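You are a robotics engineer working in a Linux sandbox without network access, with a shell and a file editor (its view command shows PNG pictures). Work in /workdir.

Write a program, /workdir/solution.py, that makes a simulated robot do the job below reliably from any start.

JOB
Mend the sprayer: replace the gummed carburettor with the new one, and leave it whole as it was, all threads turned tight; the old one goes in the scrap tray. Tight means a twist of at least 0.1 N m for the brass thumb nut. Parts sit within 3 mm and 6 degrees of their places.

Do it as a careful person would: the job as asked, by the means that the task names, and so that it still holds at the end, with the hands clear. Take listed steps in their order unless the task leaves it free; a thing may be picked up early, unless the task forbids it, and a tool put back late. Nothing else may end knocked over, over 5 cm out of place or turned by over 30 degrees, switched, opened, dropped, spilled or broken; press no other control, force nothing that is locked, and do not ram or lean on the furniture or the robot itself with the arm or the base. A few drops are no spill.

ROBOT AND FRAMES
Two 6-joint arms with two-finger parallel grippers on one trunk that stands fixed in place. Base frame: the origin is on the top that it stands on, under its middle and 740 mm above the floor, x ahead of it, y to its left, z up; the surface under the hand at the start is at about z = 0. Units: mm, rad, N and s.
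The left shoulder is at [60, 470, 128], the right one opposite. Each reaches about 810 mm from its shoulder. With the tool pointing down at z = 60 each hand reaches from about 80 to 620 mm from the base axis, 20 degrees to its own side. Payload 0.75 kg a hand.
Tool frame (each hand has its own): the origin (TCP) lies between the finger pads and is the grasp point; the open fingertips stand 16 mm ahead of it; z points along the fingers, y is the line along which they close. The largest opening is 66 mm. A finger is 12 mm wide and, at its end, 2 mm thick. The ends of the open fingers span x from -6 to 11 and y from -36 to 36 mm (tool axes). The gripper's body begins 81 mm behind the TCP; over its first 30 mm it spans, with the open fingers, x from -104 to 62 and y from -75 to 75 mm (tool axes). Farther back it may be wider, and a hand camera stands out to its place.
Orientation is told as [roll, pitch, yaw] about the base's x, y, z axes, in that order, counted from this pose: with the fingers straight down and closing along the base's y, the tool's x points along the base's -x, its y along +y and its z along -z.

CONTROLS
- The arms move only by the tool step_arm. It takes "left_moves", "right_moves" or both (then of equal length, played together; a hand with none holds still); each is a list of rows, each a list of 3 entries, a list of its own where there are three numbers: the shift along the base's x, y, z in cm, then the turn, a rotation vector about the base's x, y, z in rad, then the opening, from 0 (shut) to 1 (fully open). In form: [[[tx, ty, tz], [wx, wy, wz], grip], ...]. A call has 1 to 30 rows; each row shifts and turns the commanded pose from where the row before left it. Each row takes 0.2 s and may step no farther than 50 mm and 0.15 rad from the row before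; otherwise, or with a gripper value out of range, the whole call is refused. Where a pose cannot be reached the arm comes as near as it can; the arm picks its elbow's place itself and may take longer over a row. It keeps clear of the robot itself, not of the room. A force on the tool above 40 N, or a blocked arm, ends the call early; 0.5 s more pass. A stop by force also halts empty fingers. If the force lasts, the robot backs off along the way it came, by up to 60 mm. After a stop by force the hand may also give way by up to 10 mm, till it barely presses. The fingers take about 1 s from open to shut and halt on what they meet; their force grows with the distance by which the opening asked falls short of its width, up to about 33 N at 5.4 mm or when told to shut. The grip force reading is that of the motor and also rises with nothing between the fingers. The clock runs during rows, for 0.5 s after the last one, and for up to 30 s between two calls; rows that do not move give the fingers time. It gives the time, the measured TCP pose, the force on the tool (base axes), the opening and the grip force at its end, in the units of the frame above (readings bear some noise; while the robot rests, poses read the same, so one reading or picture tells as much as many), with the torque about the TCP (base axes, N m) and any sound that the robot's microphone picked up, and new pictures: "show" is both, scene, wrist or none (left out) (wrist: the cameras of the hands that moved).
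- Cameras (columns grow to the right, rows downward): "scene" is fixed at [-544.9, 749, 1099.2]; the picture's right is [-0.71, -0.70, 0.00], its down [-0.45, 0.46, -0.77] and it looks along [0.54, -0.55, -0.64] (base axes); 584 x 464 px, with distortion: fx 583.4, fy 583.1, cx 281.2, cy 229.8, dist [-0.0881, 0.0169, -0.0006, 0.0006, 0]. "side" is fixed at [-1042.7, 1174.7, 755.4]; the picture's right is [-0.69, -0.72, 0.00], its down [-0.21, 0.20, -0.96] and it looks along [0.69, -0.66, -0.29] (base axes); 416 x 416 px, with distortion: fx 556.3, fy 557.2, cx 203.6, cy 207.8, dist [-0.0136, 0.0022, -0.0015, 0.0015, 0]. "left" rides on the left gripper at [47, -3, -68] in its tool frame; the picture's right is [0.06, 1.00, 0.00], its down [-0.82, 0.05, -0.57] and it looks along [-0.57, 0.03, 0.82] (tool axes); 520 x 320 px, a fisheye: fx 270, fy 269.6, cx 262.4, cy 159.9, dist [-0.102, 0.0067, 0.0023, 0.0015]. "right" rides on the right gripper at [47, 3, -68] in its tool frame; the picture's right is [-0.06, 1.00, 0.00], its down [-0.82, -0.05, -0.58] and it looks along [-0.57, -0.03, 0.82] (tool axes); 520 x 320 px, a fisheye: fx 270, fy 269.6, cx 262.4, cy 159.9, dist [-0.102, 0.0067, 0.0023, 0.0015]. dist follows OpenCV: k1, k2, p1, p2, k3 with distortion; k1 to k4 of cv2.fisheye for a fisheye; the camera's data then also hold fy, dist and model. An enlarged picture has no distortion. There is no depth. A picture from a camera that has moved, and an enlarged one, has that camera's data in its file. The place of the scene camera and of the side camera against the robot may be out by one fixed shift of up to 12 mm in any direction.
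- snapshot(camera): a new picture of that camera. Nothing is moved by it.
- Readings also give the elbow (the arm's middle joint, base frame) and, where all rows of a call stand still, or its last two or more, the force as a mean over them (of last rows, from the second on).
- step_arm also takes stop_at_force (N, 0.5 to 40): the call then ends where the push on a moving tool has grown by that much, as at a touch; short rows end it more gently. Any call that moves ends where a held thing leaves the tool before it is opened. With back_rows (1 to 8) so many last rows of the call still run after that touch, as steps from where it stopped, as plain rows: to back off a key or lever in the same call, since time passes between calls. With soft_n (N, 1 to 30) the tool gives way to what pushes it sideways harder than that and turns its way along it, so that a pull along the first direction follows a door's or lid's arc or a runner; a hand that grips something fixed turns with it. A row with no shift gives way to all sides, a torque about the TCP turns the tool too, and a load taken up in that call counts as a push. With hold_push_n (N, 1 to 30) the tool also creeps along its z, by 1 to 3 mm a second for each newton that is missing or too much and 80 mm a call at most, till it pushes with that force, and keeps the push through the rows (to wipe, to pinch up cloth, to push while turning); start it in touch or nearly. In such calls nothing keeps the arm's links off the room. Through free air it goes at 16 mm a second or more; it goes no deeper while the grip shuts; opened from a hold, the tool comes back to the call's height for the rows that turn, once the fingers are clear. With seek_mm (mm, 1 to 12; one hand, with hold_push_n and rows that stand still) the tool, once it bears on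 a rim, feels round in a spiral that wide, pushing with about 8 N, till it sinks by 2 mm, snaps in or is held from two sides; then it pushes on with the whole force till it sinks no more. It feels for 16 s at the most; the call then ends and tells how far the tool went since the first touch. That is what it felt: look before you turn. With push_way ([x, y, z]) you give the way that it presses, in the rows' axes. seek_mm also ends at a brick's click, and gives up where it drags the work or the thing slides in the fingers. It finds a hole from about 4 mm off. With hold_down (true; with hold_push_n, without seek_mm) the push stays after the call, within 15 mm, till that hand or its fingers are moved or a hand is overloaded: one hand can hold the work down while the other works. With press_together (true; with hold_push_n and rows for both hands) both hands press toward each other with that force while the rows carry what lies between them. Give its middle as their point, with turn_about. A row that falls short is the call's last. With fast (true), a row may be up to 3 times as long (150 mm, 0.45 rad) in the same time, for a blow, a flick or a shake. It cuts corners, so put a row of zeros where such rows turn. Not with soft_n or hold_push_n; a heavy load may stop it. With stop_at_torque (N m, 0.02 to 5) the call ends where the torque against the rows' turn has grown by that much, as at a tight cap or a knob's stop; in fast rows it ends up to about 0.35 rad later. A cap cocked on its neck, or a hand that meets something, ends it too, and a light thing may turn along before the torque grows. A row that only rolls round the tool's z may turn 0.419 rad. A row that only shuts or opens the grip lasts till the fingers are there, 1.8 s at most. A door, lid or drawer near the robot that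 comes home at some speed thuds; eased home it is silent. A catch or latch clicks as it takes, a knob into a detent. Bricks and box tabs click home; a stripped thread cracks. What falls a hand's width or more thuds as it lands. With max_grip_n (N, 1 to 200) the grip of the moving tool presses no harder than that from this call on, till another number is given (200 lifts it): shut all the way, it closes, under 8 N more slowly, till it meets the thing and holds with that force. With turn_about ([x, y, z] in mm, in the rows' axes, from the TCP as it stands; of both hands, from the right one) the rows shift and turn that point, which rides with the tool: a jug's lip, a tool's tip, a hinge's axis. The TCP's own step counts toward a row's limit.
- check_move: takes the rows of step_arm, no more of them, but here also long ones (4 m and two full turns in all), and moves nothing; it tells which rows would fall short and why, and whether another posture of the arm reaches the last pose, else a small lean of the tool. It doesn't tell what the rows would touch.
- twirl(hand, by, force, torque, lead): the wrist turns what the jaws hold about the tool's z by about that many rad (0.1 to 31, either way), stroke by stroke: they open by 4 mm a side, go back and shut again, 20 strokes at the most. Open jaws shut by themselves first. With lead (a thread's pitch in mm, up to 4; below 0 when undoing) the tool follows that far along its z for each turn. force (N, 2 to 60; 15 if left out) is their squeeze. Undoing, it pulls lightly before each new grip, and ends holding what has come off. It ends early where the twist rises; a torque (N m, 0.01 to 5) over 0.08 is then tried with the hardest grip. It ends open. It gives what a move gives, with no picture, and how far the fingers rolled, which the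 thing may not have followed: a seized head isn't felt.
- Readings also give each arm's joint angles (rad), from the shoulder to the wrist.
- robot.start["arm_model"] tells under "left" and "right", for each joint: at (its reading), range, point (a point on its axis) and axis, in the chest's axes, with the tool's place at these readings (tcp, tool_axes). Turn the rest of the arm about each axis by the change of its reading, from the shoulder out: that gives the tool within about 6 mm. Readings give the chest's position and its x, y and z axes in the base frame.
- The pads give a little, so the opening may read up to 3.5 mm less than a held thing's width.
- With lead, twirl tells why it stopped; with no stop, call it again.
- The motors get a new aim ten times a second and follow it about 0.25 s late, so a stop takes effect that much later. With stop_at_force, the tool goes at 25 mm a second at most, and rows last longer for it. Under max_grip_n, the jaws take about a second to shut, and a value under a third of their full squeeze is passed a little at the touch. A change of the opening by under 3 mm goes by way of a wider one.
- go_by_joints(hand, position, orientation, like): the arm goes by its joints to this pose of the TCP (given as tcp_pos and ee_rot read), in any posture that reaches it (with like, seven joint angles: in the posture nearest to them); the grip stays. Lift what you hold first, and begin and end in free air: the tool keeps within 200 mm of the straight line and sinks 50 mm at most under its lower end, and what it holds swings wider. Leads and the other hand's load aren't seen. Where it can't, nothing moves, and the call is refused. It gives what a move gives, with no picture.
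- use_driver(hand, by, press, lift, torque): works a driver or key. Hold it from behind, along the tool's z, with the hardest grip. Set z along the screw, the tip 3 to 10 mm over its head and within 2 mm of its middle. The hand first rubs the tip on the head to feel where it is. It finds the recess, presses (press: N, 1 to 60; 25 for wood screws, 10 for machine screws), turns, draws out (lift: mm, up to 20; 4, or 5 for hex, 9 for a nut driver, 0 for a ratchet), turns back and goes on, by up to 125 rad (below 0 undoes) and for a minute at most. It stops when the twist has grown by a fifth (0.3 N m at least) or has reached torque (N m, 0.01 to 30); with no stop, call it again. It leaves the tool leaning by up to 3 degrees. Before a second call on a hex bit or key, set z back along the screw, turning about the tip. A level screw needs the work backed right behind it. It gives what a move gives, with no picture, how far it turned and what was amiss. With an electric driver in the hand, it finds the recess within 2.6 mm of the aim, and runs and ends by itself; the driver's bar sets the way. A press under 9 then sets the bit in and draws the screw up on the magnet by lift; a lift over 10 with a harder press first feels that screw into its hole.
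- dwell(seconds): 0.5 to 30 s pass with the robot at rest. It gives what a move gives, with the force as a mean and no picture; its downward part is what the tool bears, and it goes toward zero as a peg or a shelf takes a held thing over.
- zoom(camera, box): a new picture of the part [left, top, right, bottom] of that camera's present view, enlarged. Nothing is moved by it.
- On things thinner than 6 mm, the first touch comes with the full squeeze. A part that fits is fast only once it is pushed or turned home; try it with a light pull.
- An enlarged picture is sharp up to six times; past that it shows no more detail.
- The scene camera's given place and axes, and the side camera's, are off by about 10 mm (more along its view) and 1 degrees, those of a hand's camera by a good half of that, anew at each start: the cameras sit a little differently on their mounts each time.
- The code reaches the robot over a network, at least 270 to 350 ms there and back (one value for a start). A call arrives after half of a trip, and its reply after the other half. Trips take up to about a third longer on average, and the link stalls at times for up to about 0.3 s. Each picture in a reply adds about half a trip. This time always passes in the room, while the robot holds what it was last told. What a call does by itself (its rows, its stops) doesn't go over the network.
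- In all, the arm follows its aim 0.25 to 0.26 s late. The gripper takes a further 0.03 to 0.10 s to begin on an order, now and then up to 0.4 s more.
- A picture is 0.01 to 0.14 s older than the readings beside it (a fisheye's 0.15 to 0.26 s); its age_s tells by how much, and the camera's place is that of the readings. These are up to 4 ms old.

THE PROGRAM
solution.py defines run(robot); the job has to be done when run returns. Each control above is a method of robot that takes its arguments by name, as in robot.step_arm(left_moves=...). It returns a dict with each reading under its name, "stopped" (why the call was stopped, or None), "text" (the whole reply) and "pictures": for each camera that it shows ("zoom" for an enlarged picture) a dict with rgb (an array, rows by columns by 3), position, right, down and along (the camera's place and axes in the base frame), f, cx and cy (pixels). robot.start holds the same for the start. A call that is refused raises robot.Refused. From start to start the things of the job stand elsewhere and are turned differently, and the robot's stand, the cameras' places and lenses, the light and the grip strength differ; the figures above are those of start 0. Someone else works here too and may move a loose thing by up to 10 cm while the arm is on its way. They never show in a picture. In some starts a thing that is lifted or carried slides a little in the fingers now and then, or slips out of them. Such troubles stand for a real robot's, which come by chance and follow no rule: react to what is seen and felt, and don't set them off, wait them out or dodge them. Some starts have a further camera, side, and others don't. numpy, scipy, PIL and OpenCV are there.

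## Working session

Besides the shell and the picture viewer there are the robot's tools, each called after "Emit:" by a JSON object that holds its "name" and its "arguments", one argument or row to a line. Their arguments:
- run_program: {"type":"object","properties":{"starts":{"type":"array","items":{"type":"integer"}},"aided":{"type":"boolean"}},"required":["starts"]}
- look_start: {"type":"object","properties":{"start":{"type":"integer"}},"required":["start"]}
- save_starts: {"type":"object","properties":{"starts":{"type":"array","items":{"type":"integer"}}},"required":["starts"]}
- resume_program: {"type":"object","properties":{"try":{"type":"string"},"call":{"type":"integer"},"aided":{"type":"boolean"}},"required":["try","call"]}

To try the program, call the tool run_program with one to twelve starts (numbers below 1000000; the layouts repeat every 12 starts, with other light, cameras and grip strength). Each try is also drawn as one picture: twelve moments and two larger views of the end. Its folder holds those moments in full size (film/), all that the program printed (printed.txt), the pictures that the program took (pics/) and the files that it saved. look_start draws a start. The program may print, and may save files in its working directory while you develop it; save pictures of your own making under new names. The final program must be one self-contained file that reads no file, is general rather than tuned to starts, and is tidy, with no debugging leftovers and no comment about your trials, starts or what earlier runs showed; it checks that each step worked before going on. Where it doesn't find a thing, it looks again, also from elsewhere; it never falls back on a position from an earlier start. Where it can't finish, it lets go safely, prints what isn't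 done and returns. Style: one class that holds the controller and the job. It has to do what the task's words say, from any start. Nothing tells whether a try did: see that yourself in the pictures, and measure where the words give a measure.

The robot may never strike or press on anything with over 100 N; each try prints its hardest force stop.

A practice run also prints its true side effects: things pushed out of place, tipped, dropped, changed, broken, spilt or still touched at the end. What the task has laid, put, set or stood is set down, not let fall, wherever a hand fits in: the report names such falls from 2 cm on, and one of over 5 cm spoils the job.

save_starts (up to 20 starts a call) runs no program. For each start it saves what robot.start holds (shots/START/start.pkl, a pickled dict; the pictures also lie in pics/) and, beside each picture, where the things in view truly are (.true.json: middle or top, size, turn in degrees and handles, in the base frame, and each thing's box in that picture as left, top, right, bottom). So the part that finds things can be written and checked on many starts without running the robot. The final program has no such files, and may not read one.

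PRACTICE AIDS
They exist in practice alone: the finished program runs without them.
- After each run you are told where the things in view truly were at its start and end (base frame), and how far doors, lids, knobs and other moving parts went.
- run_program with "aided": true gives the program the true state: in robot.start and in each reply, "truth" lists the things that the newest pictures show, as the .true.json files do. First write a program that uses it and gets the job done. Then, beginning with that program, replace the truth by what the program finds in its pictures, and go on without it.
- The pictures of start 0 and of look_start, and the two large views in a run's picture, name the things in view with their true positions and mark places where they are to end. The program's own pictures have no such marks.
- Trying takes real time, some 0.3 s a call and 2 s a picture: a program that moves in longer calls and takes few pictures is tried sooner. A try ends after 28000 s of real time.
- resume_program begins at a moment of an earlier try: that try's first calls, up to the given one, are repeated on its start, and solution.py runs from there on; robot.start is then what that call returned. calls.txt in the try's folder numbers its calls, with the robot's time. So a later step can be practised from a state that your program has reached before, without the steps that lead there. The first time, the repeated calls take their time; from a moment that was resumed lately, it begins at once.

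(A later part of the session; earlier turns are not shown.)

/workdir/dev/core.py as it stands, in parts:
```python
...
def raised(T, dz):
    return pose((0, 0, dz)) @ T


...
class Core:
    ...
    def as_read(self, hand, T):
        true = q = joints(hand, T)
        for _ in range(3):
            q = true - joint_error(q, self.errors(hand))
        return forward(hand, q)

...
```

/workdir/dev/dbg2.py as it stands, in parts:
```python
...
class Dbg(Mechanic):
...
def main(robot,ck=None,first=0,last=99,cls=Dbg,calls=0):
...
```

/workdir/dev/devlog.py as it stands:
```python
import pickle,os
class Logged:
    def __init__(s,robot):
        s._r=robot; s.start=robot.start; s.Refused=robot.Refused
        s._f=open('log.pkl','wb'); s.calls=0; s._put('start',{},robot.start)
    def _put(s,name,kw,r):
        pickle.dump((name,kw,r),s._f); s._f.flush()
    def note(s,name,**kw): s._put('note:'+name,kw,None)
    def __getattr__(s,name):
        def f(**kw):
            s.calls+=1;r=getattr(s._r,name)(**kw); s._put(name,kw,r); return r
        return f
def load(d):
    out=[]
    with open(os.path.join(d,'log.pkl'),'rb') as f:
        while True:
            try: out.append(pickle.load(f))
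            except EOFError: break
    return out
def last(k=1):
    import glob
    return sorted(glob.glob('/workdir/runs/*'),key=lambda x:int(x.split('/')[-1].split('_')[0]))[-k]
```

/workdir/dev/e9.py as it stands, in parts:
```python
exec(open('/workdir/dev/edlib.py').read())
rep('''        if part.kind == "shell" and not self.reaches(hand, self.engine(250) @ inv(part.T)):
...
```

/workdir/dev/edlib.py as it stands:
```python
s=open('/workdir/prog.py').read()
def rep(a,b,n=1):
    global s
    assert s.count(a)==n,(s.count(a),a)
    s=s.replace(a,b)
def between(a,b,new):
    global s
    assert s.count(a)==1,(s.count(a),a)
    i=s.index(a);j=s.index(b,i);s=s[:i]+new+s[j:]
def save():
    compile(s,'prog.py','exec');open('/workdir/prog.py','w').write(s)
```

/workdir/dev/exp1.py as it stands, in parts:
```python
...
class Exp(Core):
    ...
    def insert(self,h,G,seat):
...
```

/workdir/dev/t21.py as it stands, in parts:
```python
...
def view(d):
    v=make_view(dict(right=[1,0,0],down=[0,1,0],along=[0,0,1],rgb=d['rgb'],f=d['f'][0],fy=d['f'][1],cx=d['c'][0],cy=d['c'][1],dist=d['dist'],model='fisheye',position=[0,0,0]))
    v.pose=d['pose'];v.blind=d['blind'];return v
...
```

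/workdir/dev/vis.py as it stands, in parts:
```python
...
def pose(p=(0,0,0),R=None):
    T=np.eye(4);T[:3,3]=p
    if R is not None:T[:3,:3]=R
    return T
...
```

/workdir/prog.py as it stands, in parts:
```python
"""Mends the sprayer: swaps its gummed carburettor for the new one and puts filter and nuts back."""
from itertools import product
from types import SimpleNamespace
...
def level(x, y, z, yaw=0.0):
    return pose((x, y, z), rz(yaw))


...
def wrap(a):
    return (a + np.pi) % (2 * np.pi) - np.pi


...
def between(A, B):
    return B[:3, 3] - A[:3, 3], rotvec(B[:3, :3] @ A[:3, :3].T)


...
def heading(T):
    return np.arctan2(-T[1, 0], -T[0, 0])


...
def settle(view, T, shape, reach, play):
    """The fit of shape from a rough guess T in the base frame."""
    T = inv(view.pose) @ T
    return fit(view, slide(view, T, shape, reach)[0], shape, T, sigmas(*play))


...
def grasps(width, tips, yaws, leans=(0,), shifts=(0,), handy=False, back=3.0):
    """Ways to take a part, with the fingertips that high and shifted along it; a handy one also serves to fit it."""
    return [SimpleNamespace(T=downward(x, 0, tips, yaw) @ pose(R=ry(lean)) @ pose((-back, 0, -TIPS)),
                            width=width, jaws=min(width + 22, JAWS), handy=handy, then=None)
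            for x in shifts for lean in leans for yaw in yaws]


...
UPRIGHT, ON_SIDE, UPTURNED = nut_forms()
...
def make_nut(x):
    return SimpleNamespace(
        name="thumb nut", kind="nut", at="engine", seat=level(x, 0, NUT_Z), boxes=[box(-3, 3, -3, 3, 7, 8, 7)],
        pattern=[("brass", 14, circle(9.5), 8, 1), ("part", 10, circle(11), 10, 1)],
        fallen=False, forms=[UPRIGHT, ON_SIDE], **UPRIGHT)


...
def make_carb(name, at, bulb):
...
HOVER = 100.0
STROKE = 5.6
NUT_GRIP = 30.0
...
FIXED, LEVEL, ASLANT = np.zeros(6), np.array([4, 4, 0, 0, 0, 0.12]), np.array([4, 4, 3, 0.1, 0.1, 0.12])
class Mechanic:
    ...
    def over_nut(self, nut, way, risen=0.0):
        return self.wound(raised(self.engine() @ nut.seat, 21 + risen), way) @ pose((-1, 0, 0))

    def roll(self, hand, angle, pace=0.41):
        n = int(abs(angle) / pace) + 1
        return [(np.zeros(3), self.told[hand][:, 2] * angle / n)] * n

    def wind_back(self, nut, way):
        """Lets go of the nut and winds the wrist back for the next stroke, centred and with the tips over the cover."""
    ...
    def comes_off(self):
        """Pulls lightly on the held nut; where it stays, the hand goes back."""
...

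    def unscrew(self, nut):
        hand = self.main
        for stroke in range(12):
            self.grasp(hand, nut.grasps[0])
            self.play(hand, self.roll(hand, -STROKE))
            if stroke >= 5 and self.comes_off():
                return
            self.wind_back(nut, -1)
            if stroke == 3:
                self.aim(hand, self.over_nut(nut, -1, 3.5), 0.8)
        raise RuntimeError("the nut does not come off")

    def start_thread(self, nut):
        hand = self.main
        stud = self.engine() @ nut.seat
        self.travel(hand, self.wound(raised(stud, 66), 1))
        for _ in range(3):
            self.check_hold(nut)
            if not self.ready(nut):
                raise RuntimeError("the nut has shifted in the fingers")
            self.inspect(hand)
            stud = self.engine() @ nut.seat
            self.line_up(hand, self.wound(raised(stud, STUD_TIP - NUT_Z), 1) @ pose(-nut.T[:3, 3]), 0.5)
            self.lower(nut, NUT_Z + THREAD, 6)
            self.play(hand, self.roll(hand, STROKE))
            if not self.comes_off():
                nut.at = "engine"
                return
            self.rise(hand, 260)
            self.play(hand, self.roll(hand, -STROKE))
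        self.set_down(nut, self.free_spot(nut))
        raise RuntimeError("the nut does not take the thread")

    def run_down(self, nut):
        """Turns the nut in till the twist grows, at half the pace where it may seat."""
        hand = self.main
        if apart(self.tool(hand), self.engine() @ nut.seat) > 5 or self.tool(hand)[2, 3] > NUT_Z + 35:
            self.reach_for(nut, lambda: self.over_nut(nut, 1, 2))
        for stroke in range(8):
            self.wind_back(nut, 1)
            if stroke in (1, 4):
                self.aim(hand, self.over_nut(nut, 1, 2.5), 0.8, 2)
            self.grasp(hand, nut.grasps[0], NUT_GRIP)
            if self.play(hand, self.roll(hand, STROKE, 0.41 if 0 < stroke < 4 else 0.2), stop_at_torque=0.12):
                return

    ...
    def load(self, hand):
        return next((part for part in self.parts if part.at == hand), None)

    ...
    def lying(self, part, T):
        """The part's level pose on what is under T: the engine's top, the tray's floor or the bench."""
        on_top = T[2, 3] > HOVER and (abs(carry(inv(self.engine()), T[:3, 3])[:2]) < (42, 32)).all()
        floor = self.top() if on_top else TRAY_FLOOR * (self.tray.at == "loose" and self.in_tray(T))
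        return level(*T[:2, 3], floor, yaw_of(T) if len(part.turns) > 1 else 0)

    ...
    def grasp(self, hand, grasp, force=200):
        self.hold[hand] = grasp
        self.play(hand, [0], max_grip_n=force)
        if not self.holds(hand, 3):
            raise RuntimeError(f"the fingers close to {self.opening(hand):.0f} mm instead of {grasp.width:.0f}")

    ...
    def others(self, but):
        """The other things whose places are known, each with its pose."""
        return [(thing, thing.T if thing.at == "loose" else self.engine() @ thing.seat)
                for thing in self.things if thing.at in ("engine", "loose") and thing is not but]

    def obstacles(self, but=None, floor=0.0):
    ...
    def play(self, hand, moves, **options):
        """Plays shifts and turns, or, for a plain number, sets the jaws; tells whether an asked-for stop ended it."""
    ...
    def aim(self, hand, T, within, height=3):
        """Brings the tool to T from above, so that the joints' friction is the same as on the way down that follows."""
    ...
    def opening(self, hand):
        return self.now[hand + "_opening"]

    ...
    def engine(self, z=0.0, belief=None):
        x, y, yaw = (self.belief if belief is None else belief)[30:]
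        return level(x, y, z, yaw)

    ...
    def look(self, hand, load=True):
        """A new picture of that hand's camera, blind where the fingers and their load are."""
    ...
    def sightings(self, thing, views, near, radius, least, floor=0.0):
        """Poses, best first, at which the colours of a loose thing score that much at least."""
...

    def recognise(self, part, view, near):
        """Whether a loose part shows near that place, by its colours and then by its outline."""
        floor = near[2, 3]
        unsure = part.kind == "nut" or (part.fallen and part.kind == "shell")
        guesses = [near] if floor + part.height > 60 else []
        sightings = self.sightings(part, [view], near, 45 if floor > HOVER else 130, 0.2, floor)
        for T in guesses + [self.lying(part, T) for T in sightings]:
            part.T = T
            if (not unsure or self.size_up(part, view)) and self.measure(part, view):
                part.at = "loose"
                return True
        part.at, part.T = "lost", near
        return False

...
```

```bash
cd /workdir; cp /tmp/b.png dev/b660008.png; grep -n "^def search" -B32 -A40 prog.py | cut -c1-130; cat > dev/t47.py <<'EOF'
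import sys,pickle;sys.path.insert(0,'/workdir/dev');sys.path.insert(0,'/workdir')
import prog,devlog,dbg2,numpy as np,cv2
from prog import *
L=devlog.load('/workdir/runs/055_start660008')
sheet=cv2.imread('/workdir/dev/b660008.png')
def tile(i):return cv2.resize(sheet[(i//4)*256:(i//4+1)*256,(i%4)*416:(i%4+1)*416],(520,320),interpolation=cv2.INTER_CUBIC)[...,::-1].copy()
class R:
    class Refused(Exception):pass
    start=L[0][2];calls=0
    def snapshot(s,camera):
        p=dict(L[171][2]['pictures'][camera]);
        if s.rgb is not None:p['rgb']=s.rgb
        return dict(pictures={camera:p})
dbg2.Log.dir='/tmp/fits'
for i in (None,3,10):
    r=R();r.rgb=None if i is None else tile(i)
    m=dbg2.Dbg(r);vars(m).update(pickle.load(open('/workdir/runs/055_start660008/ck5.pkl','rb')))
    fresh=make_carb("gummed carburettor","loose","part");vars(m.old).update(vars(fresh))
    m.now=L[170][2];m.old.T=level(122,-91,0,np.radians(-150))
    if i==10:m.obstacles=lambda *a:[]
    v=m.look('right');print('tile',i,m.recognise(m.old,v,m.old.T),dbg2.xyy(m.old.T))
    if i is None:cv2.imwrite('/tmp/ok.png',v.rgb[...,::-1])
EOF
rm -rf /tmp/fits; python dev/t47.py
```

```text
407-    light = light - np.median(plain if len(plain) > 500 else light)
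408-    window = np.ones((21, 21))
409-    paper = cv2.morphologyEx(np.minimum(ramp(light, 0.05, 0.35), other), cv2.MORPH_CLOSE, window)
410-    ink = cv2.dilate(cv2.morphologyEx(light, cv2.MORPH_BLACKHAT, window[:9, :9]), np.ones((41, 41)))
411-    tray = ramp(red + np.minimum(blue, 0), 0.25, 0.55)
412-    return {"other": other, "red": tray, "part": np.minimum(other, -tray), "dark": ramp(-light, 0.1, 0.5),
413-            "brass": np.maximum(np.minimum(ramp(-blue, 0.25, 0.55), ramp(red + blue, 0.4, 0.1)), glare),
414-            "orange": np.minimum(ramp(red, 0.1, 0.35), ramp(-blue, 0.15, 0.45)),
415-            "print": np.minimum(paper, ramp(ink, 0.15, 0.35))}
416-
417-
418-def ground(centre, radius, cell):
419-    s = np.arange(-int(radius / cell), int(radius / cell) + 1) * cell
420-    return np.stack(np.meshgrid(s, s), -1) + centre
421-
422-
423-def lookup(view, xy, z):
424-    """The pixels of the points xy at the height z, and whether the view shows them."""
425-    P = carry(inv(view.pose), np.concatenate([xy, np.full(xy.shape[:-1] + (1,), z)], -1))
426-    uv = project(view, P)
427-    return uv, (sample(np.float32(~view.blind), uv) > 0.99) & (P[..., 2] > 0.45 * np.linalg.norm(P, axis=-1))
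428-
429-
430-def plan(views, colour, xy, z):
431-    """One colour at the points xy of the level z, as the views show it; 0 where none does."""
432-    total, count = 0, 0
433-    for view in views:
434-        uv, seen = lookup(view, xy, z)
435-        total, count = total + seen * sample(view.colours[colour], uv), count + seen
436-    return np.float32(total / np.maximum(count, 1))
437-
438-
439:def search(views, pattern, centre, radius, cell, turns, floor=0.0):
440-    """The four best level poses of a pattern on a floor within radius of centre, each with its score (1 at best).
441-
442-    A pattern's layers are: colour, height, polygon, width of a rim that lacks the colour, weight.
443-    """
444-    size = max(np.linalg.norm(polygon, axis=1).max() + rim for _, _, polygon, rim, _ in pattern)
445-    xy = ground(centre, radius + size, cell)
446-    half = int(size / cell) + 1
447-    plans = [plan(views, colour, xy, floor + z) for colour, z, *_ in pattern]
448-    best, turned = np.full(xy.shape[:2], -9.0), np.zeros(xy.shape[:2])
449-    for turn in turns:
450-        score = 0
451-        for layer, (_, _, polygon, rim, weight) in zip(plans, pattern):
452-            mask = np.zeros((2 * half + 1,) * 2, np.uint8)
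453-            corners = polygon @ rz(turn)[:2, :2].T / cell + half
454-            cv2.fillPoly(mask, [np.int32(corners * 16)], 1, shift=4)
455-            kernel = mask / mask.sum()
456-            if rim:
457-                around = (cv2.distanceTransform(1 - mask, cv2.DIST_L2, 5) <= rim / cell) & (mask == 0)
458-                kernel = (kernel - around / around.sum()) / 2
459-            score = score + weight * cv2.filter2D(layer, -1, kernel)
460-        best, turned = np.maximum(best, score), np.where(score > best, turn, turned)
461-    best[np.linalg.norm(xy - centre, axis=2) > radius] = -9
462-    found = []
463-    for _ in range(4):
464-        i = np.unravel_index(best.argmax(), best.shape)
465-        found.append((level(*xy[i], floor, turned[i]), best[i] / sum(abs(layer[4]) for layer in pattern)))
466-        best[np.linalg.norm(xy - xy[i], axis=2) < max(0.4 * size, 20)] = -9
467-    return found
468-
469-
470-def patch(x0, x1, y0, y1):
471-    return np.array([[x0, y0], [x1, y0], [x1, y1], [x0, y1]], float)
472-
473-
474-def angles(n, span=2 * np.pi):
475-    return np.arange(n) * span / n
476-
477-
478-# ---------------------------------------------------------------- room to move
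479-
    search 1 part 0.77 [ 122.   -88.5    0.  -150. ] 0.1s next 0.53
    fit 0 measure 1.00 doubt 1.3 [ 0.4 -3.2  1.8] [-0.4 -0.4 -0.3]
tile None True [ 120.7  -87.7    0.  -150.1]
    search 1 part 0.70 [114.5 -78.5   0.  -10. ] 0.1s next 0.55
    fit 1 measure 0.46 doubt 1.2 [ 0.3 -5.4 -0.5] [-0.1 -0.1  3. ]
    fit 2 measure 0.47 doubt 2.2 [ 1.   3.8 -0.2] [ 0.3 -0.3 -9.7]
    fit 3 measure 0.34 doubt 0.4 [-0.2 -4.  -0.2] [-0.2 -0.1 -0.4]
    fit 4 measure 0.39 doubt 0.2 [-1.1 -0.6 -0. ] [-0.1  0.3  0. ]
tile 3 False [ 122.  -91.    0. -150.]
    search 1 part 0.77 [ 137. -146.    0. -110.] 0.1s next 0.66
    fit 5 measure 0.34 doubt 4.8 [-3.3  9.5  1.6] [ 0.8  0.2 11.3]
    fit 6 measure 0.32 doubt 4.9 [-6.9 -9.5 -0.3] [-0.3  0.3  0.7]
    fit 7 measure 0.35 doubt 3.1 [-11.6  -2.7  -0.7] [-0.1  0.8 -0.4]
    fit 8 measure 0.29 doubt 0.5 [1.  0.6 0. ] [ 0.  -0.   4.3]
tile 10 False [ 122.  -91.    0. -150.]
```

```bash
cd /workdir; python - <<'EOF'
exec(open('/workdir/dev/edlib.py').read())
rep("from itertools import product","from itertools import chain, product")
rep('''        sightings = self.sightings(part, [view], near, 45 if floor > HOVER else 130, 0.2, floor)
        for T in guesses + [self.lying(part, T) for T in sightings]:
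''','''        radius = 45 if floor > HOVER else 130
        places = [self.lying(part, T) for T in self.sightings(part, [view], near, radius, 0.2, floor)]
        for T in chain(guesses, places, self.turned_to_fit(part, view, places)):
''')
rep('''    def recognise(self, part, view, near):
''','''    def turned_to_fit(self, part, view, places):
        """The poses at which the part's outline fits well at those places, whatever turn its colours suggest."""
        for T in places:
            best = max((settle(view, T @ level(0, 0, 0, turn), part.shape, 30, ASLANT) for turn in part.turns),
                       key=worth)
            if best.score > 0.7:
                yield self.lying(part, view.pose @ best.T)

    def recognise(self, part, view, near):
''')
rep('''        return [(thing, thing.T if thing.at == "loose" else self.engine() @ thing.seat)
                for thing in self.things if thing.at in ("engine", "loose") and thing is not but]
''','''        return [(thing, self.engine() @ thing.seat if thing.at == "engine" else thing.T)
                for thing in self.things if thing.at in ("engine", "loose", "tray") and thing is not but]
''')
rep("fallen=False, forms=[UPRIGHT, ON_SIDE], **UPRIGHT)","fallen=False, undone=0, forms=[UPRIGHT, ON_SIDE], **UPRIGHT)")
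between('''    def unscrew(self, nut):''','''    def start_thread''','''    def pinch(self, nut, force=200):
        """Grasps a nut on its stud; where the fingers meet the bare stud, the nut counts as lost."""
        try:
            self.grasp(self.main, nut.grasps[0], force)
        except RuntimeError:
            if abs(self.opening(self.main) - 5) < 2.5:
                nut.at, nut.T = "lost", self.engine() @ nut.seat
            raise

    def unscrew(self, nut):
        """Undoes the nut stroke by stroke, with a pull after each stroke that may have freed it."""
        hand = self.main
        for _ in range(12):
            self.pinch(nut)
            nut.undone += 1
            self.play(hand, self.roll(hand, -STROKE))
            if nut.undone > 5 and self.comes_off():
                return
            self.wind_back(nut, -1)
            if nut.undone == 4:
                self.aim(hand, self.over_nut(nut, -1, 3.5), 0.8)
        raise RuntimeError("the nut does not come off")

''')
rep("self.grasp(hand, nut.grasps[0], NUT_GRIP)","self.pinch(nut, NUT_GRIP)",2)
save()
EOF
awk 'length>120{print FILENAME": "FNR": "length}' prog.py; rm -rf /tmp/fits; time python dev/t47.py; ls /tmp/fits; sed -n '/^def make_shell/,/^EMPTY_HOUSING/p' prog.py; ls dev/drop*; cat dev/drop8.py
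```

```text
    search 1 part 0.77 [ 122.   -88.5    0.  -150. ] 0.1s next 0.53
    fit 0 measure 1.00 doubt 1.3 [ 0.4 -3.2  1.8] [-0.4 -0.4 -0.3]
tile None True [ 120.7  -87.7    0.  -150.1]
    search 1 part 0.70 [114.5 -78.5   0.  -10. ] 0.1s next 0.55
    fit 1 measure 0.46 doubt 1.2 [ 0.3 -5.4 -0.5] [-0.1 -0.1  3. ]
    fit 2 measure 0.47 doubt 2.2 [ 1.   3.8 -0.2] [ 0.3 -0.3 -9.7]
    fit 3 measure 0.34 doubt 0.4 [-0.2 -4.  -0.2] [-0.2 -0.1 -0.4]
    fit 4 measure 0.39 doubt 0.2 [-1.1 -0.6 -0. ] [-0.1  0.3  0. ]
    fit 5 measure 1.00 doubt 1.4 [0.2 0.5 1.6] [-0.4 -0.3 -0.1]
tile 3 True [ 113.7  -85.1    0.  -150.5]
    search 1 part 0.77 [ 137. -146.    0. -110.] 0.1s next 0.66
    fit 6 measure 0.34 doubt 4.8 [-3.3  9.5  1.6] [ 0.8  0.2 11.3]
    fit 7 measure 0.32 doubt 4.9 [-6.9 -9.5 -0.3] [-0.3  0.3  0.7]
    fit 8 measure 0.35 doubt 3.1 [-11.6  -2.7  -0.7] [-0.1  0.8 -0.4]
    fit 9 measure 0.29 doubt 0.5 [1.  0.6 0. ] [ 0.  -0.   4.3]
    fit 10 measure 0.40 doubt 1.8 [-5.1 -4.5  0.8] [-0.1 -0.   1.5]
tile 10 False [ 122.  -91.    0. -150.]
000_measure.jpg
001_measure.jpg
002_measure.jpg
003_measure.jpg
004_measure.jpg
005_measure.jpg
006_measure.jpg
007_measure.jpg
008_measure.jpg
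009_measure.jpg
010_measure.jpg
def make_shell(name, at, seat, hollow, forms):
    """A part of the air filter; hollow is how high its holes begin."""
    return SimpleNamespace(name=name, kind="shell", at=at, seat=level(0, 0, seat), hollow=hollow,
                           turns=angles(18, np.pi), fallen=False, forms=forms, **forms[0])


def make_cover():
    """The cover can rest upright, on its end with its top toward +x, and upside down."""
    to_end, to_upright = pose((-38, 0, 10), ry(np.pi / 2)), pose((-10, 0, 38), ry(np.pi / 2))
    pattern = [("part", 17, patch(-38, 38, -28, 28), 14, 1), ("brass", 20, patch(-30, 30, -20, 20), 0, -0.3)]
    upright = flat_form(COVER, 20, 55.4, 4.5, pattern)
    end = dict(shape=moved([prism(rounded(76, 56, 7.5), 0, 20)], to_upright), height=76, stances=[pose()],
               boxes=placed(to_upright, upright["boxes"]), grasps=tipping(55.4, (0, 0, 60), [0], upright, to_upright))
    upturned = dict(upright, shape=tub(20, 2, SLOTS + holes(3.35)),
                    grasps=tipping(55.4, (22, 0, 10), angles(2), end, to_end) + upright["grasps"][2:])
    return make_shell("filter cover", "engine", COVER_Z, 12.5, [upright, end, upturned])


def make_housing():
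    pattern = [("part", 16, patch(-38, 38, -28, 28), 14, 0.5), ("brass", 23, patch(-33, 33, -23, 23), 12, 1)]
    return make_shell("filter housing", "engine", HOUSING_Z, 0, [flat_form(HOUSING, 24.5, 55.4, 1, pattern)])


def make_foam():
    pattern = [("brass", 23, patch(-33, 33, -23, 23), 12, 1)]
    return make_shell("filter foam", "housing", FOAM_Z, 0, [flat_form(FOAM, 21, 45.4, 11, pattern)])


EMPTY_HOUSING = flat_form(tub(12, 3.5, holes(3.35) + [circle(7.5)]), 12, 55.4, 1,
dev/drop0.py
dev/drop1.py
dev/drop2.py
dev/drop3.py
dev/drop4.py
dev/drop5.py
dev/drop6.py
dev/drop7.py
dev/drop8.py
# lets cover and housing go on their way to the bench, and lets the program do the rest
import dbg2,zlib
from dbg2 import *
class D8(Dbg):
    armed=None
    def truth(s,keys):
        out={}
        for c in ('scene','left','right'):
            for e in s.robot.snapshot(camera=c)['truth']:
                for key in keys:
                    if key in e['name']:out[key]=(e['centre'],e['yaw'],e['tilt'])
        return out
    def set_down(s,p,spot):
        if p.name in('filter cover','filter housing') and not getattr(p,'dropped',0):s.armed=p
        return Dbg.set_down(s,p,spot)
    def play(s,h,moves,**o):
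        if s.armed and len(moves)>6 and s.armed.at==h and sys._getframe(1).f_code.co_name=='follow':
            p=s.armed;s.armed=None;p.dropped=1
            rng=np.random.default_rng(zlib.crc32(str(s.robot.start['left_tcp_pos']).encode()+p.name.encode()))
            k=int(len(moves)*(rng.uniform(.5,.8) if p is s.cover else rng.uniform(.3,.6)))
            try:Dbg.play(s,h,moves[:k]+[66]+moves[k:],**o)
            finally:
                s.robot.dwell(seconds=2)
                t='DROP %d/%d %s'%(k,len(moves),s.truth(['cover'] if p is s.cover else ['housing','foam']));print(t);log(t)
            return False
        return Dbg.play(s,h,moves,**o)
    def size_up(s,p,v):
        Log.fits=[];r=Dbg.size_up(s,p,v);draw('size_up');log('      form',p.name,r,[i for i,f in enumerate(p.forms) if f['shape'] is p.shape],xyy(p.T),'tilt %.0f'%np.degrees(np.arccos(min(p.T[2,2],1))));return r
    def jobs(s):return Dbg.jobs(s)[:10]
real	0m5.734s
user	0m5.861s
sys	0m0.076s
```

```bash
cd /workdir; cat >> dev/t47.py <<'EOF'
c=v.colours;ims=[v.rgb[...,::-1]]+[cv2.cvtColor(np.uint8((c[k]+1)*127),cv2.COLOR_GRAY2BGR) for k in('part','red')]
f=[cv2.resize(cv2.imread('/tmp/fits/%03d_measure.jpg'%k),(520,320)) for k in (6,7,dbg2.Log.n-1)]
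cv2.imwrite('/tmp/a.png',np.vstack([np.hstack(ims),np.hstack(f)]))
EOF
python dev/t47.py >/dev/null; sed -n '/^def colours/,/^def ground/p' prog.py
```

```text
def colours(view, bench):
    """How well each pixel matches each colour, from -1 to 1; bench is the tint of the bench in this camera.

    "other" is all but the bench, and "part" all but the bench and the tray.
    """
    red, blue, light = np.moveaxis(view.tone, 2, 0)
    glare = ramp(view.rgb[..., 0].astype(np.float32), 215, 245)
    other = np.maximum(ramp(np.linalg.norm(view.tone[..., :2] - bench, axis=2), 0.13, 0.27), glare)
    plain = light[(other < 0) & ~view.blind]
    light = light - np.median(plain if len(plain) > 500 else light)
    window = np.ones((21, 21))
    paper = cv2.morphologyEx(np.minimum(ramp(light, 0.05, 0.35), other), cv2.MORPH_CLOSE, window)
    ink = cv2.dilate(cv2.morphologyEx(light, cv2.MORPH_BLACKHAT, window[:9, :9]), np.ones((41, 41)))
    tray = ramp(red + np.minimum(blue, 0), 0.25, 0.55)
    return {"other": other, "red": tray, "part": np.minimum(other, -tray), "dark": ramp(-light, 0.1, 0.5),
            "brass": np.maximum(np.minimum(ramp(-blue, 0.25, 0.55), ramp(red + blue, 0.4, 0.1)), glare),
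            "orange": np.minimum(ramp(red, 0.1, 0.35), ramp(-blue, 0.15, 0.45)),
            "print": np.minimum(paper, ramp(ink, 0.15, 0.35))}


def ground(centre, radius, cell):
```

View /tmp/a.png

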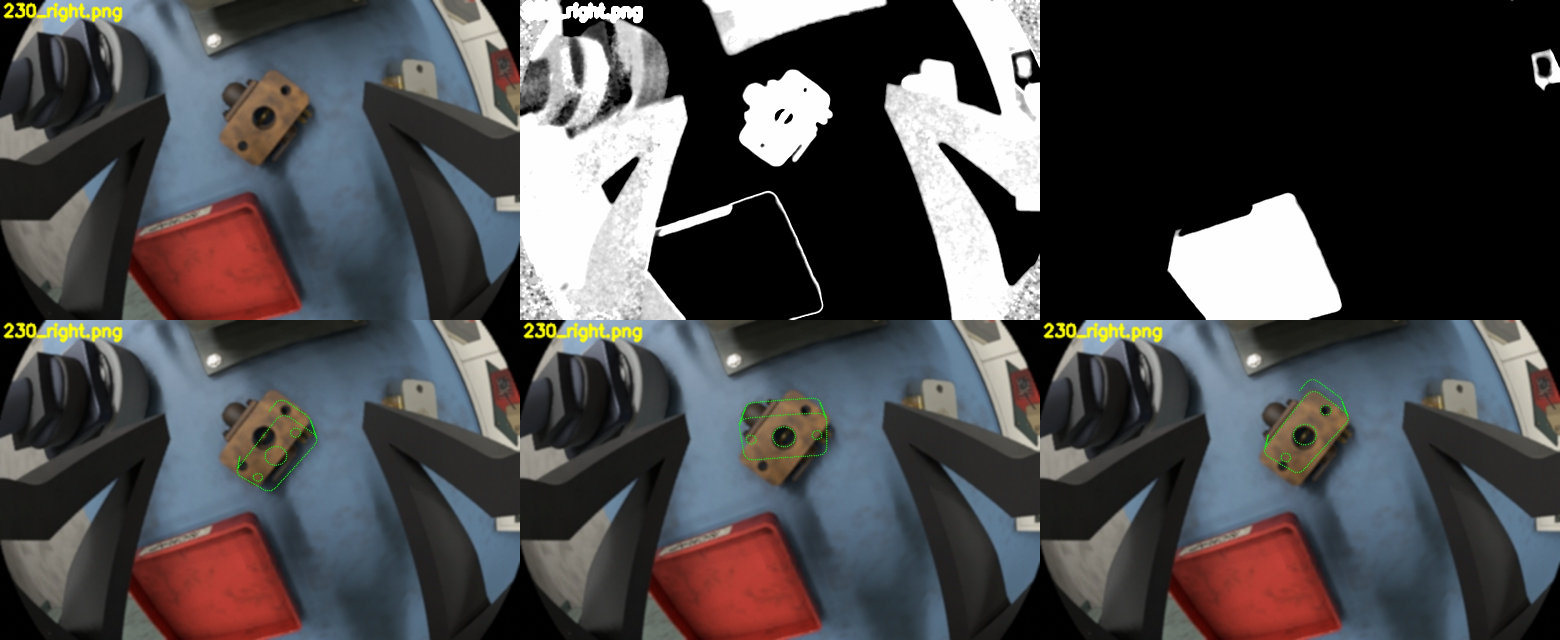

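```bash
cd /workdir; sed -n '1,/^dbg2.Log.dir/p' dev/t47.py > dev/t48.py; cat >> dev/t48.py <<'EOF'
dbg2.Log.dir=None
fresh=make_carb("gummed carburettor","loose","part")
for g in fresh.grasps:
    T=level(122,-91,0,np.radians(-150));tool=raised(T@g.T,100)
    if abs(wrap(heading(tool)+np.radians(60)))>.3 or -g.T[2,2]>.95:continue
    r=R();r.rgb=tile(10)
    m=dbg2.Dbg(r);vars(m).update(pickle.load(open('/workdir/runs/055_start660008/ck5.pkl','rb')))
    vars(m.old).update(vars(fresh));m.now=L[170][2];m.old.T=T;m.obstacles=lambda *a:[]
    rd=m.as_read('right',tool);m.reading=lambda h:rd
    v=m.look('right')
    if v.pose[2,2]>-.9:continue
    print('lean %.2f'%np.arccos(-g.T[2,2]),m.recognise(m.old,v,m.old.T),dbg2.xyy(m.old.T))
EOF
python dev/t48.py
```

```text
    search 1 part 0.86 [ 127. -101.    0. -100.] 0.1s next 0.60
    fit 0 measure 0.96 doubt 0.5 [ 0.7 -2.1  1.5] [-0.4 -0.1 -0.9]
lean 0.40 True [ 126.1 -102.5    0.  -100.7]
    search 1 part 0.84 [ 117.   -83.5    0.  -100. ] 0.1s next 0.67
    fit 1 measure 0.88 doubt 2.1 [ 3.  -0.   2.5] [-0.7  0.1 -1.2]
lean 0.60 True [ 117.5  -88.8    0.  -100.9]
```

```bash
cd /workdir; cat > dev/drop9.py <<'EOF'
# first nut: let go just over its stud; second nut: believed to be on the stud after it has been parked
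import dbg2
from dbg2 import *
class D9(Dbg):
    def lift(s,p):
        if p is s.nuts[0] and not getattr(p,'dropped',0):
            p.dropped=1;s.play(p.at,[30]);raise RuntimeError('HARNESS let go')
        return Dbg.lift(s,p)
    def set_down(s,p,spot):
        Dbg.set_down(s,p,spot)
        if p is s.nuts[1] and not getattr(p,'dropped',0):
            p.dropped=1;p.at='engine';raise RuntimeError('HARNESS stale')
    def jobs(s):return Dbg.jobs(s)[:3]
EOF
cat > solution.py <<'EOF'
import sys
sys.path.insert(0,'/workdir/dev')
import dbg2,drop9
def run(robot):dbg2.main(robot,cls=drop9.D9)
EOF
df -h /workdir | tail -1
```

```text
/dev/vda        252G   12G   70G  15% /
```

Emit:
{"name": "run_program", "arguments": {
  "starts": [436,437,438,439,440,442]
}}

```text
start 436: the program ran to its end; ended at 2664 s after 1804 calls; force stops 0; side effects: none; picture: runs/056_start436/film.png
truly, at the start (base frame, mm): new carburettor middle [208.0, -155.0, 16.0], turned -162.0 degrees; cream filter housing middle [145.0, -40.0, 178.0], turned -90.0 degrees; black filter cover middle [145.0, -40.0, 194.0], turned -90.0 degrees; brass thumb nut middle [145.0, -18.0, 211.0], turned -90.0 degrees; brass thumb nut middle [145.0, -62.0, 211.0], turned -90.0 degrees; gummed carburettor middle [140.0, -40.0, 157.0], turned -90.0 degrees; scrap tray top [39.0, -201.0, 4.0], turned -112.0 degrees; scrap tray middle [39.0, -201.0, 12.0], turned -112.0 degrees
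truly, at the end (base frame, mm): new carburettor middle [208.0, -155.0, 16.0], turned -162.0 degrees; cream filter housing middle [145.0, -40.0, 178.0], turned -90.0 degrees; yellow filter foam middle [145.0, -40.0, 187.0], turned -90.0 degrees; black filter cover middle [145.0, -40.0, 194.0], turned -90.0 degrees; brass thumb nut middle [146.0, -35.0, 213.0], turned 14.0 degrees; brass thumb nut middle [145.0, -62.0, 211.0], turned -90.0 degrees; gummed carburettor middle [140.0, -40.0, 157.0], turned -90.0 degrees; scrap tray top [39.0, -201.0, 4.0], turned -112.0 degrees; carburettor leaflet middle [402.0, 81.0, 133.0], turned -85.0 degrees
Trying to take off the first nut: HARNESS let go
Trying to take off the first nut: there is no room for a hand at the thumb nut
Trying to take off the first nut: the thumb nut is not found
Trying to take off the first nut: the thumb nut is not found
Trying to take off the first nut: the thumb nut is not found
Trying to take off the first nut: the thumb nut is not found
Trying to take off the first nut: the thumb nut is not found
Trying to take off the first nut: the thumb nut is not found
Not done: take off the first nut; take off the second nut

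start 437: the program ran to its end; ended at 437 s after 236 calls; force stops 0; side effects: none; picture: runs/056_start437/film.png
truly, at the start (base frame, mm): new carburettor middle [-3.0, -147.0, 15.0], turned -36.0 degrees; cream filter housing middle [145.0, -40.0, 178.0], turned -90.0 degrees; black filter cover middle [145.0, -40.0, 194.0], turned -90.0 degrees; brass thumb nut middle [145.0, -18.0, 211.0], turned -90.0 degrees; brass thumb nut middle [145.0, -62.0, 211.0], turned -90.0 degrees; gummed carburettor middle [140.0, -40.0, 157.0], turned -90.0 degrees; scrap tray top [142.0, -291.0, 4.0], turned -101.0 degrees; scrap tray middle [142.0, -291.0, 12.0], turned -101.0 degrees
truly, at the end (base frame, mm): new carburettor middle [-3.0, -147.0, 15.0], turned -36.0 degrees; cream filter housing middle [145.0, -40.0, 178.0], turned -90.0 degrees; black filter cover middle [145.0, -40.0, 194.0], turned -90.0 degrees; brass thumb nut middle [307.0, -282.0, 8.0], turned 97.0 degrees; brass thumb nut middle [-5.0, -264.0, 8.0], turned 22.0 degrees; gummed carburettor middle [140.0, -40.0, 157.0], turned -90.0 degrees; scrap tray top [142.0, -291.0, 4.0], turned -101.0 degrees; scrap tray middle [142.0, -291.0, 12.0], turned -101.0 degrees
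Trying to take off the first nut: HARNESS let go
Trying to take off the second nut: HARNESS stale
Trying to take off the second nut: the fingers close to 4 mm instead of 18
Trying to take off the second nut: there is no room for a hand at the thumb nut
Trying to take off the second nut: there is no room for a hand at the thumb nut
The sprayer is mended.

start 438: the program ran to its end; ended at 431 s after 211 calls; force stops 1, the hardest at 40 N; side effects: none; picture: runs/056_start438/film.png
truly, at the start (base frame, mm): new carburettor middle [302.0, -26.0, 15.0], turned -3.0 degrees; cream filter housing middle [155.0, 40.0, 178.0], turned 90.0 degrees; black filter cover middle [155.0, 40.0, 194.0], turned 90.0 degrees; brass thumb nut middle [155.0, 18.0, 211.0], turned 90.0 degrees; brass thumb nut middle [155.0, 62.0, 211.0], turned 90.0 degrees; gummed carburettor middle [159.0, 40.0, 157.0], turned 90.0 degrees; scrap tray top [230.0, 286.0, 4.0], turned 75.0 degrees; scrap tray middle [230.0, 286.0, 12.0], turned 75.0 degrees
truly, at the end (base frame, mm): new carburettor middle [302.0, -26.0, 15.0], turned -3.0 degrees; cream filter housing middle [155.0, 40.0, 178.0], turned 88.0 degrees; black filter cover middle [155.0, 41.0, 194.0], turned 88.0 degrees; brass thumb nut middle [73.0, 219.0, 8.0], turned 134.0 degrees; brass thumb nut middle [-1.0, 218.0, 8.0], turned -42.0 degrees; gummed carburettor middle [160.0, 40.0, 157.0], turned 90.0 degrees; scrap tray top [230.0, 286.0, 4.0], turned 75.0 degrees; scrap tray middle [230.0, 286.0, 12.0], turned 75.0 degrees
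Trying to take off the first nut: HARNESS let go
Trying to take off the first nut: stopped in row 7 (left hand): the force on the tool passed its limit at 40 N (the readings are from after the stop); the commanded pose is now the measured one
Trying to take off the second nut: HARNESS stale
Trying to take off the second nut: the fingers close to 5 mm instead of 18
The sprayer is mended.

start 439: the program ran to its end; ended at 521 s after 270 calls; force stops 0; side effects: none; picture: runs/056_start439/film.png
truly, at the start (base frame, mm): new carburettor middle [160.0, -203.0, 15.0], turned 27.0 degrees; cream filter housing middle [145.0, -40.0, 178.0], turned -90.0 degrees; black filter cover middle [145.0, -40.0, 194.0], turned -90.0 degrees; brass thumb nut middle [145.0, -18.0, 211.0], turned -90.0 degrees; brass thumb nut middle [145.0, -62.0, 211.0], turned -90.0 degrees; gummed carburettor middle [140.0, -40.0, 157.0], turned -90.0 degrees; scrap tray top [28.0, -171.0, 4.0], turned 6.0 degrees
truly, at the end (base frame, mm): new carburettor middle [160.0, -203.0, 15.0], turned 27.0 degrees; cream filter housing middle [145.0, -40.0, 178.0], turned -90.0 degrees; yellow filter foam middle [145.0, -40.0, 187.0], turned -90.0 degrees; black filter cover middle [145.0, -40.0, 194.0], turned -90.0 degrees; brass thumb nut middle [252.0, -281.0, 8.0], turned 89.0 degrees; brass thumb nut middle [356.0, -339.0, 8.0], turned 80.0 degrees; gummed carburettor middle [140.0, -40.0, 157.0], turned -90.0 degrees; scrap tray top [28.0, -171.0, 4.0], turned 6.0 degrees
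Trying to take off the first nut: HARNESS let go
Trying to take off the second nut: HARNESS stale
Trying to take off the second nut: the fingers close to 4 mm instead of 18
Trying to take off the second nut: the fingers close to 0 mm instead of 18
The sprayer is mended.

start 440: the program ran to its end; ended at 403 s after 219 calls; force stops 0; side effects: none; picture: runs/056_start440/film.png
truly, at the start (base frame, mm): new carburettor middle [224.0, -113.0, 15.0], turned -107.0 degrees; cream filter housing middle [145.0, 60.0, 178.0], turned -90.0 degrees; yellow filter foam middle [145.0, 60.0, 186.0], turned -90.0 degrees; black filter cover middle [145.0, 60.0, 194.0], turned -90.0 degrees; brass thumb nut middle [145.0, 82.0, 211.0], turned -90.0 degrees; brass thumb nut middle [145.0, 38.0, 211.0], turned -90.0 degrees; gummed carburettor middle [141.0, 60.0, 157.0], turned -90.0 degrees; scrap tray top [16.0, -196.0, 4.0], turned 179.0 degrees; carburettor leaflet middle [410.0, -68.0, 133.0], turned -81.0 degrees
truly, at the end (base frame, mm): new carburettor middle [224.0, -113.0, 15.0], turned -107.0 degrees; cream filter housing middle [145.0, 60.0, 178.0], turned -90.0 degrees; yellow filter foam middle [145.0, 60.0, 187.0], turned -90.0 degrees; black filter cover middle [145.0, 60.0, 194.0], turned -90.0 degrees; brass thumb nut middle [41.0, 198.0, 10.0], turned 149.0 degrees; brass thumb nut middle [177.0, 239.0, 8.0], turned -73.0 degrees; gummed carburettor middle [141.0, 60.0, 157.0], turned -90.0 degrees; scrap tray top [16.0, -196.0, 4.0], turned 179.0 degrees; carburettor leaflet middle [410.0, -68.0, 133.0], turned -81.0 degrees
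Trying to take off the first nut: HARNESS let go
Trying to take off the second nut: HARNESS stale
Trying to take off the second nut: the fingers close to 5 mm instead of 18
The sprayer is mended.

start 442: the program ran to its end; ended at 385 s after 192 calls; force stops 0; side effects: none; picture: runs/056_start442/film.png
truly, at the start (base frame, mm): new carburettor middle [38.0, 120.0, 15.0], turned -140.0 degrees; cream filter housing middle [145.0, 60.0, 178.0], turned -90.0 degrees; yellow filter foam middle [145.0, 60.0, 186.0], turned -90.0 degrees; black filter cover middle [145.0, 60.0, 194.0], turned -90.0 degrees; brass thumb nut middle [145.0, 82.0, 211.0], turned -90.0 degrees; brass thumb nut middle [145.0, 38.0, 211.0], turned -90.0 degrees; gummed carburettor middle [141.0, 60.0, 157.0], turned -90.0 degrees; scrap tray top [44.0, -165.0, 4.0], turned 147.0 degrees; carburettor leaflet middle [351.0, 72.0, 133.0], turned -89.0 degrees
truly, at the end (base frame, mm): new carburettor middle [38.0, 120.0, 15.0], turned -140.0 degrees; cream filter housing middle [145.0, 60.0, 178.0], turned -90.0 degrees; black filter cover middle [145.0, 60.0, 194.0], turned -90.0 degrees; brass thumb nut middle [101.0, 224.0, 8.0], turned 43.0 degrees; brass thumb nut middle [-5.0, 225.0, 8.0], turned -17.0 degrees; gummed carburettor middle [140.0, 60.0, 157.0], turned -90.0 degrees; scrap tray top [44.0, -165.0, 4.0], turned 147.0 degrees; carburettor leaflet middle [351.0, 72.0, 133.0], turned -89.0 degrees
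Trying to take off the first nut: HARNESS let go
Trying to take off the second nut: HARNESS stale
Trying to take off the second nut: the fingers close to 5 mm instead of 18
The sprayer is mended.
```

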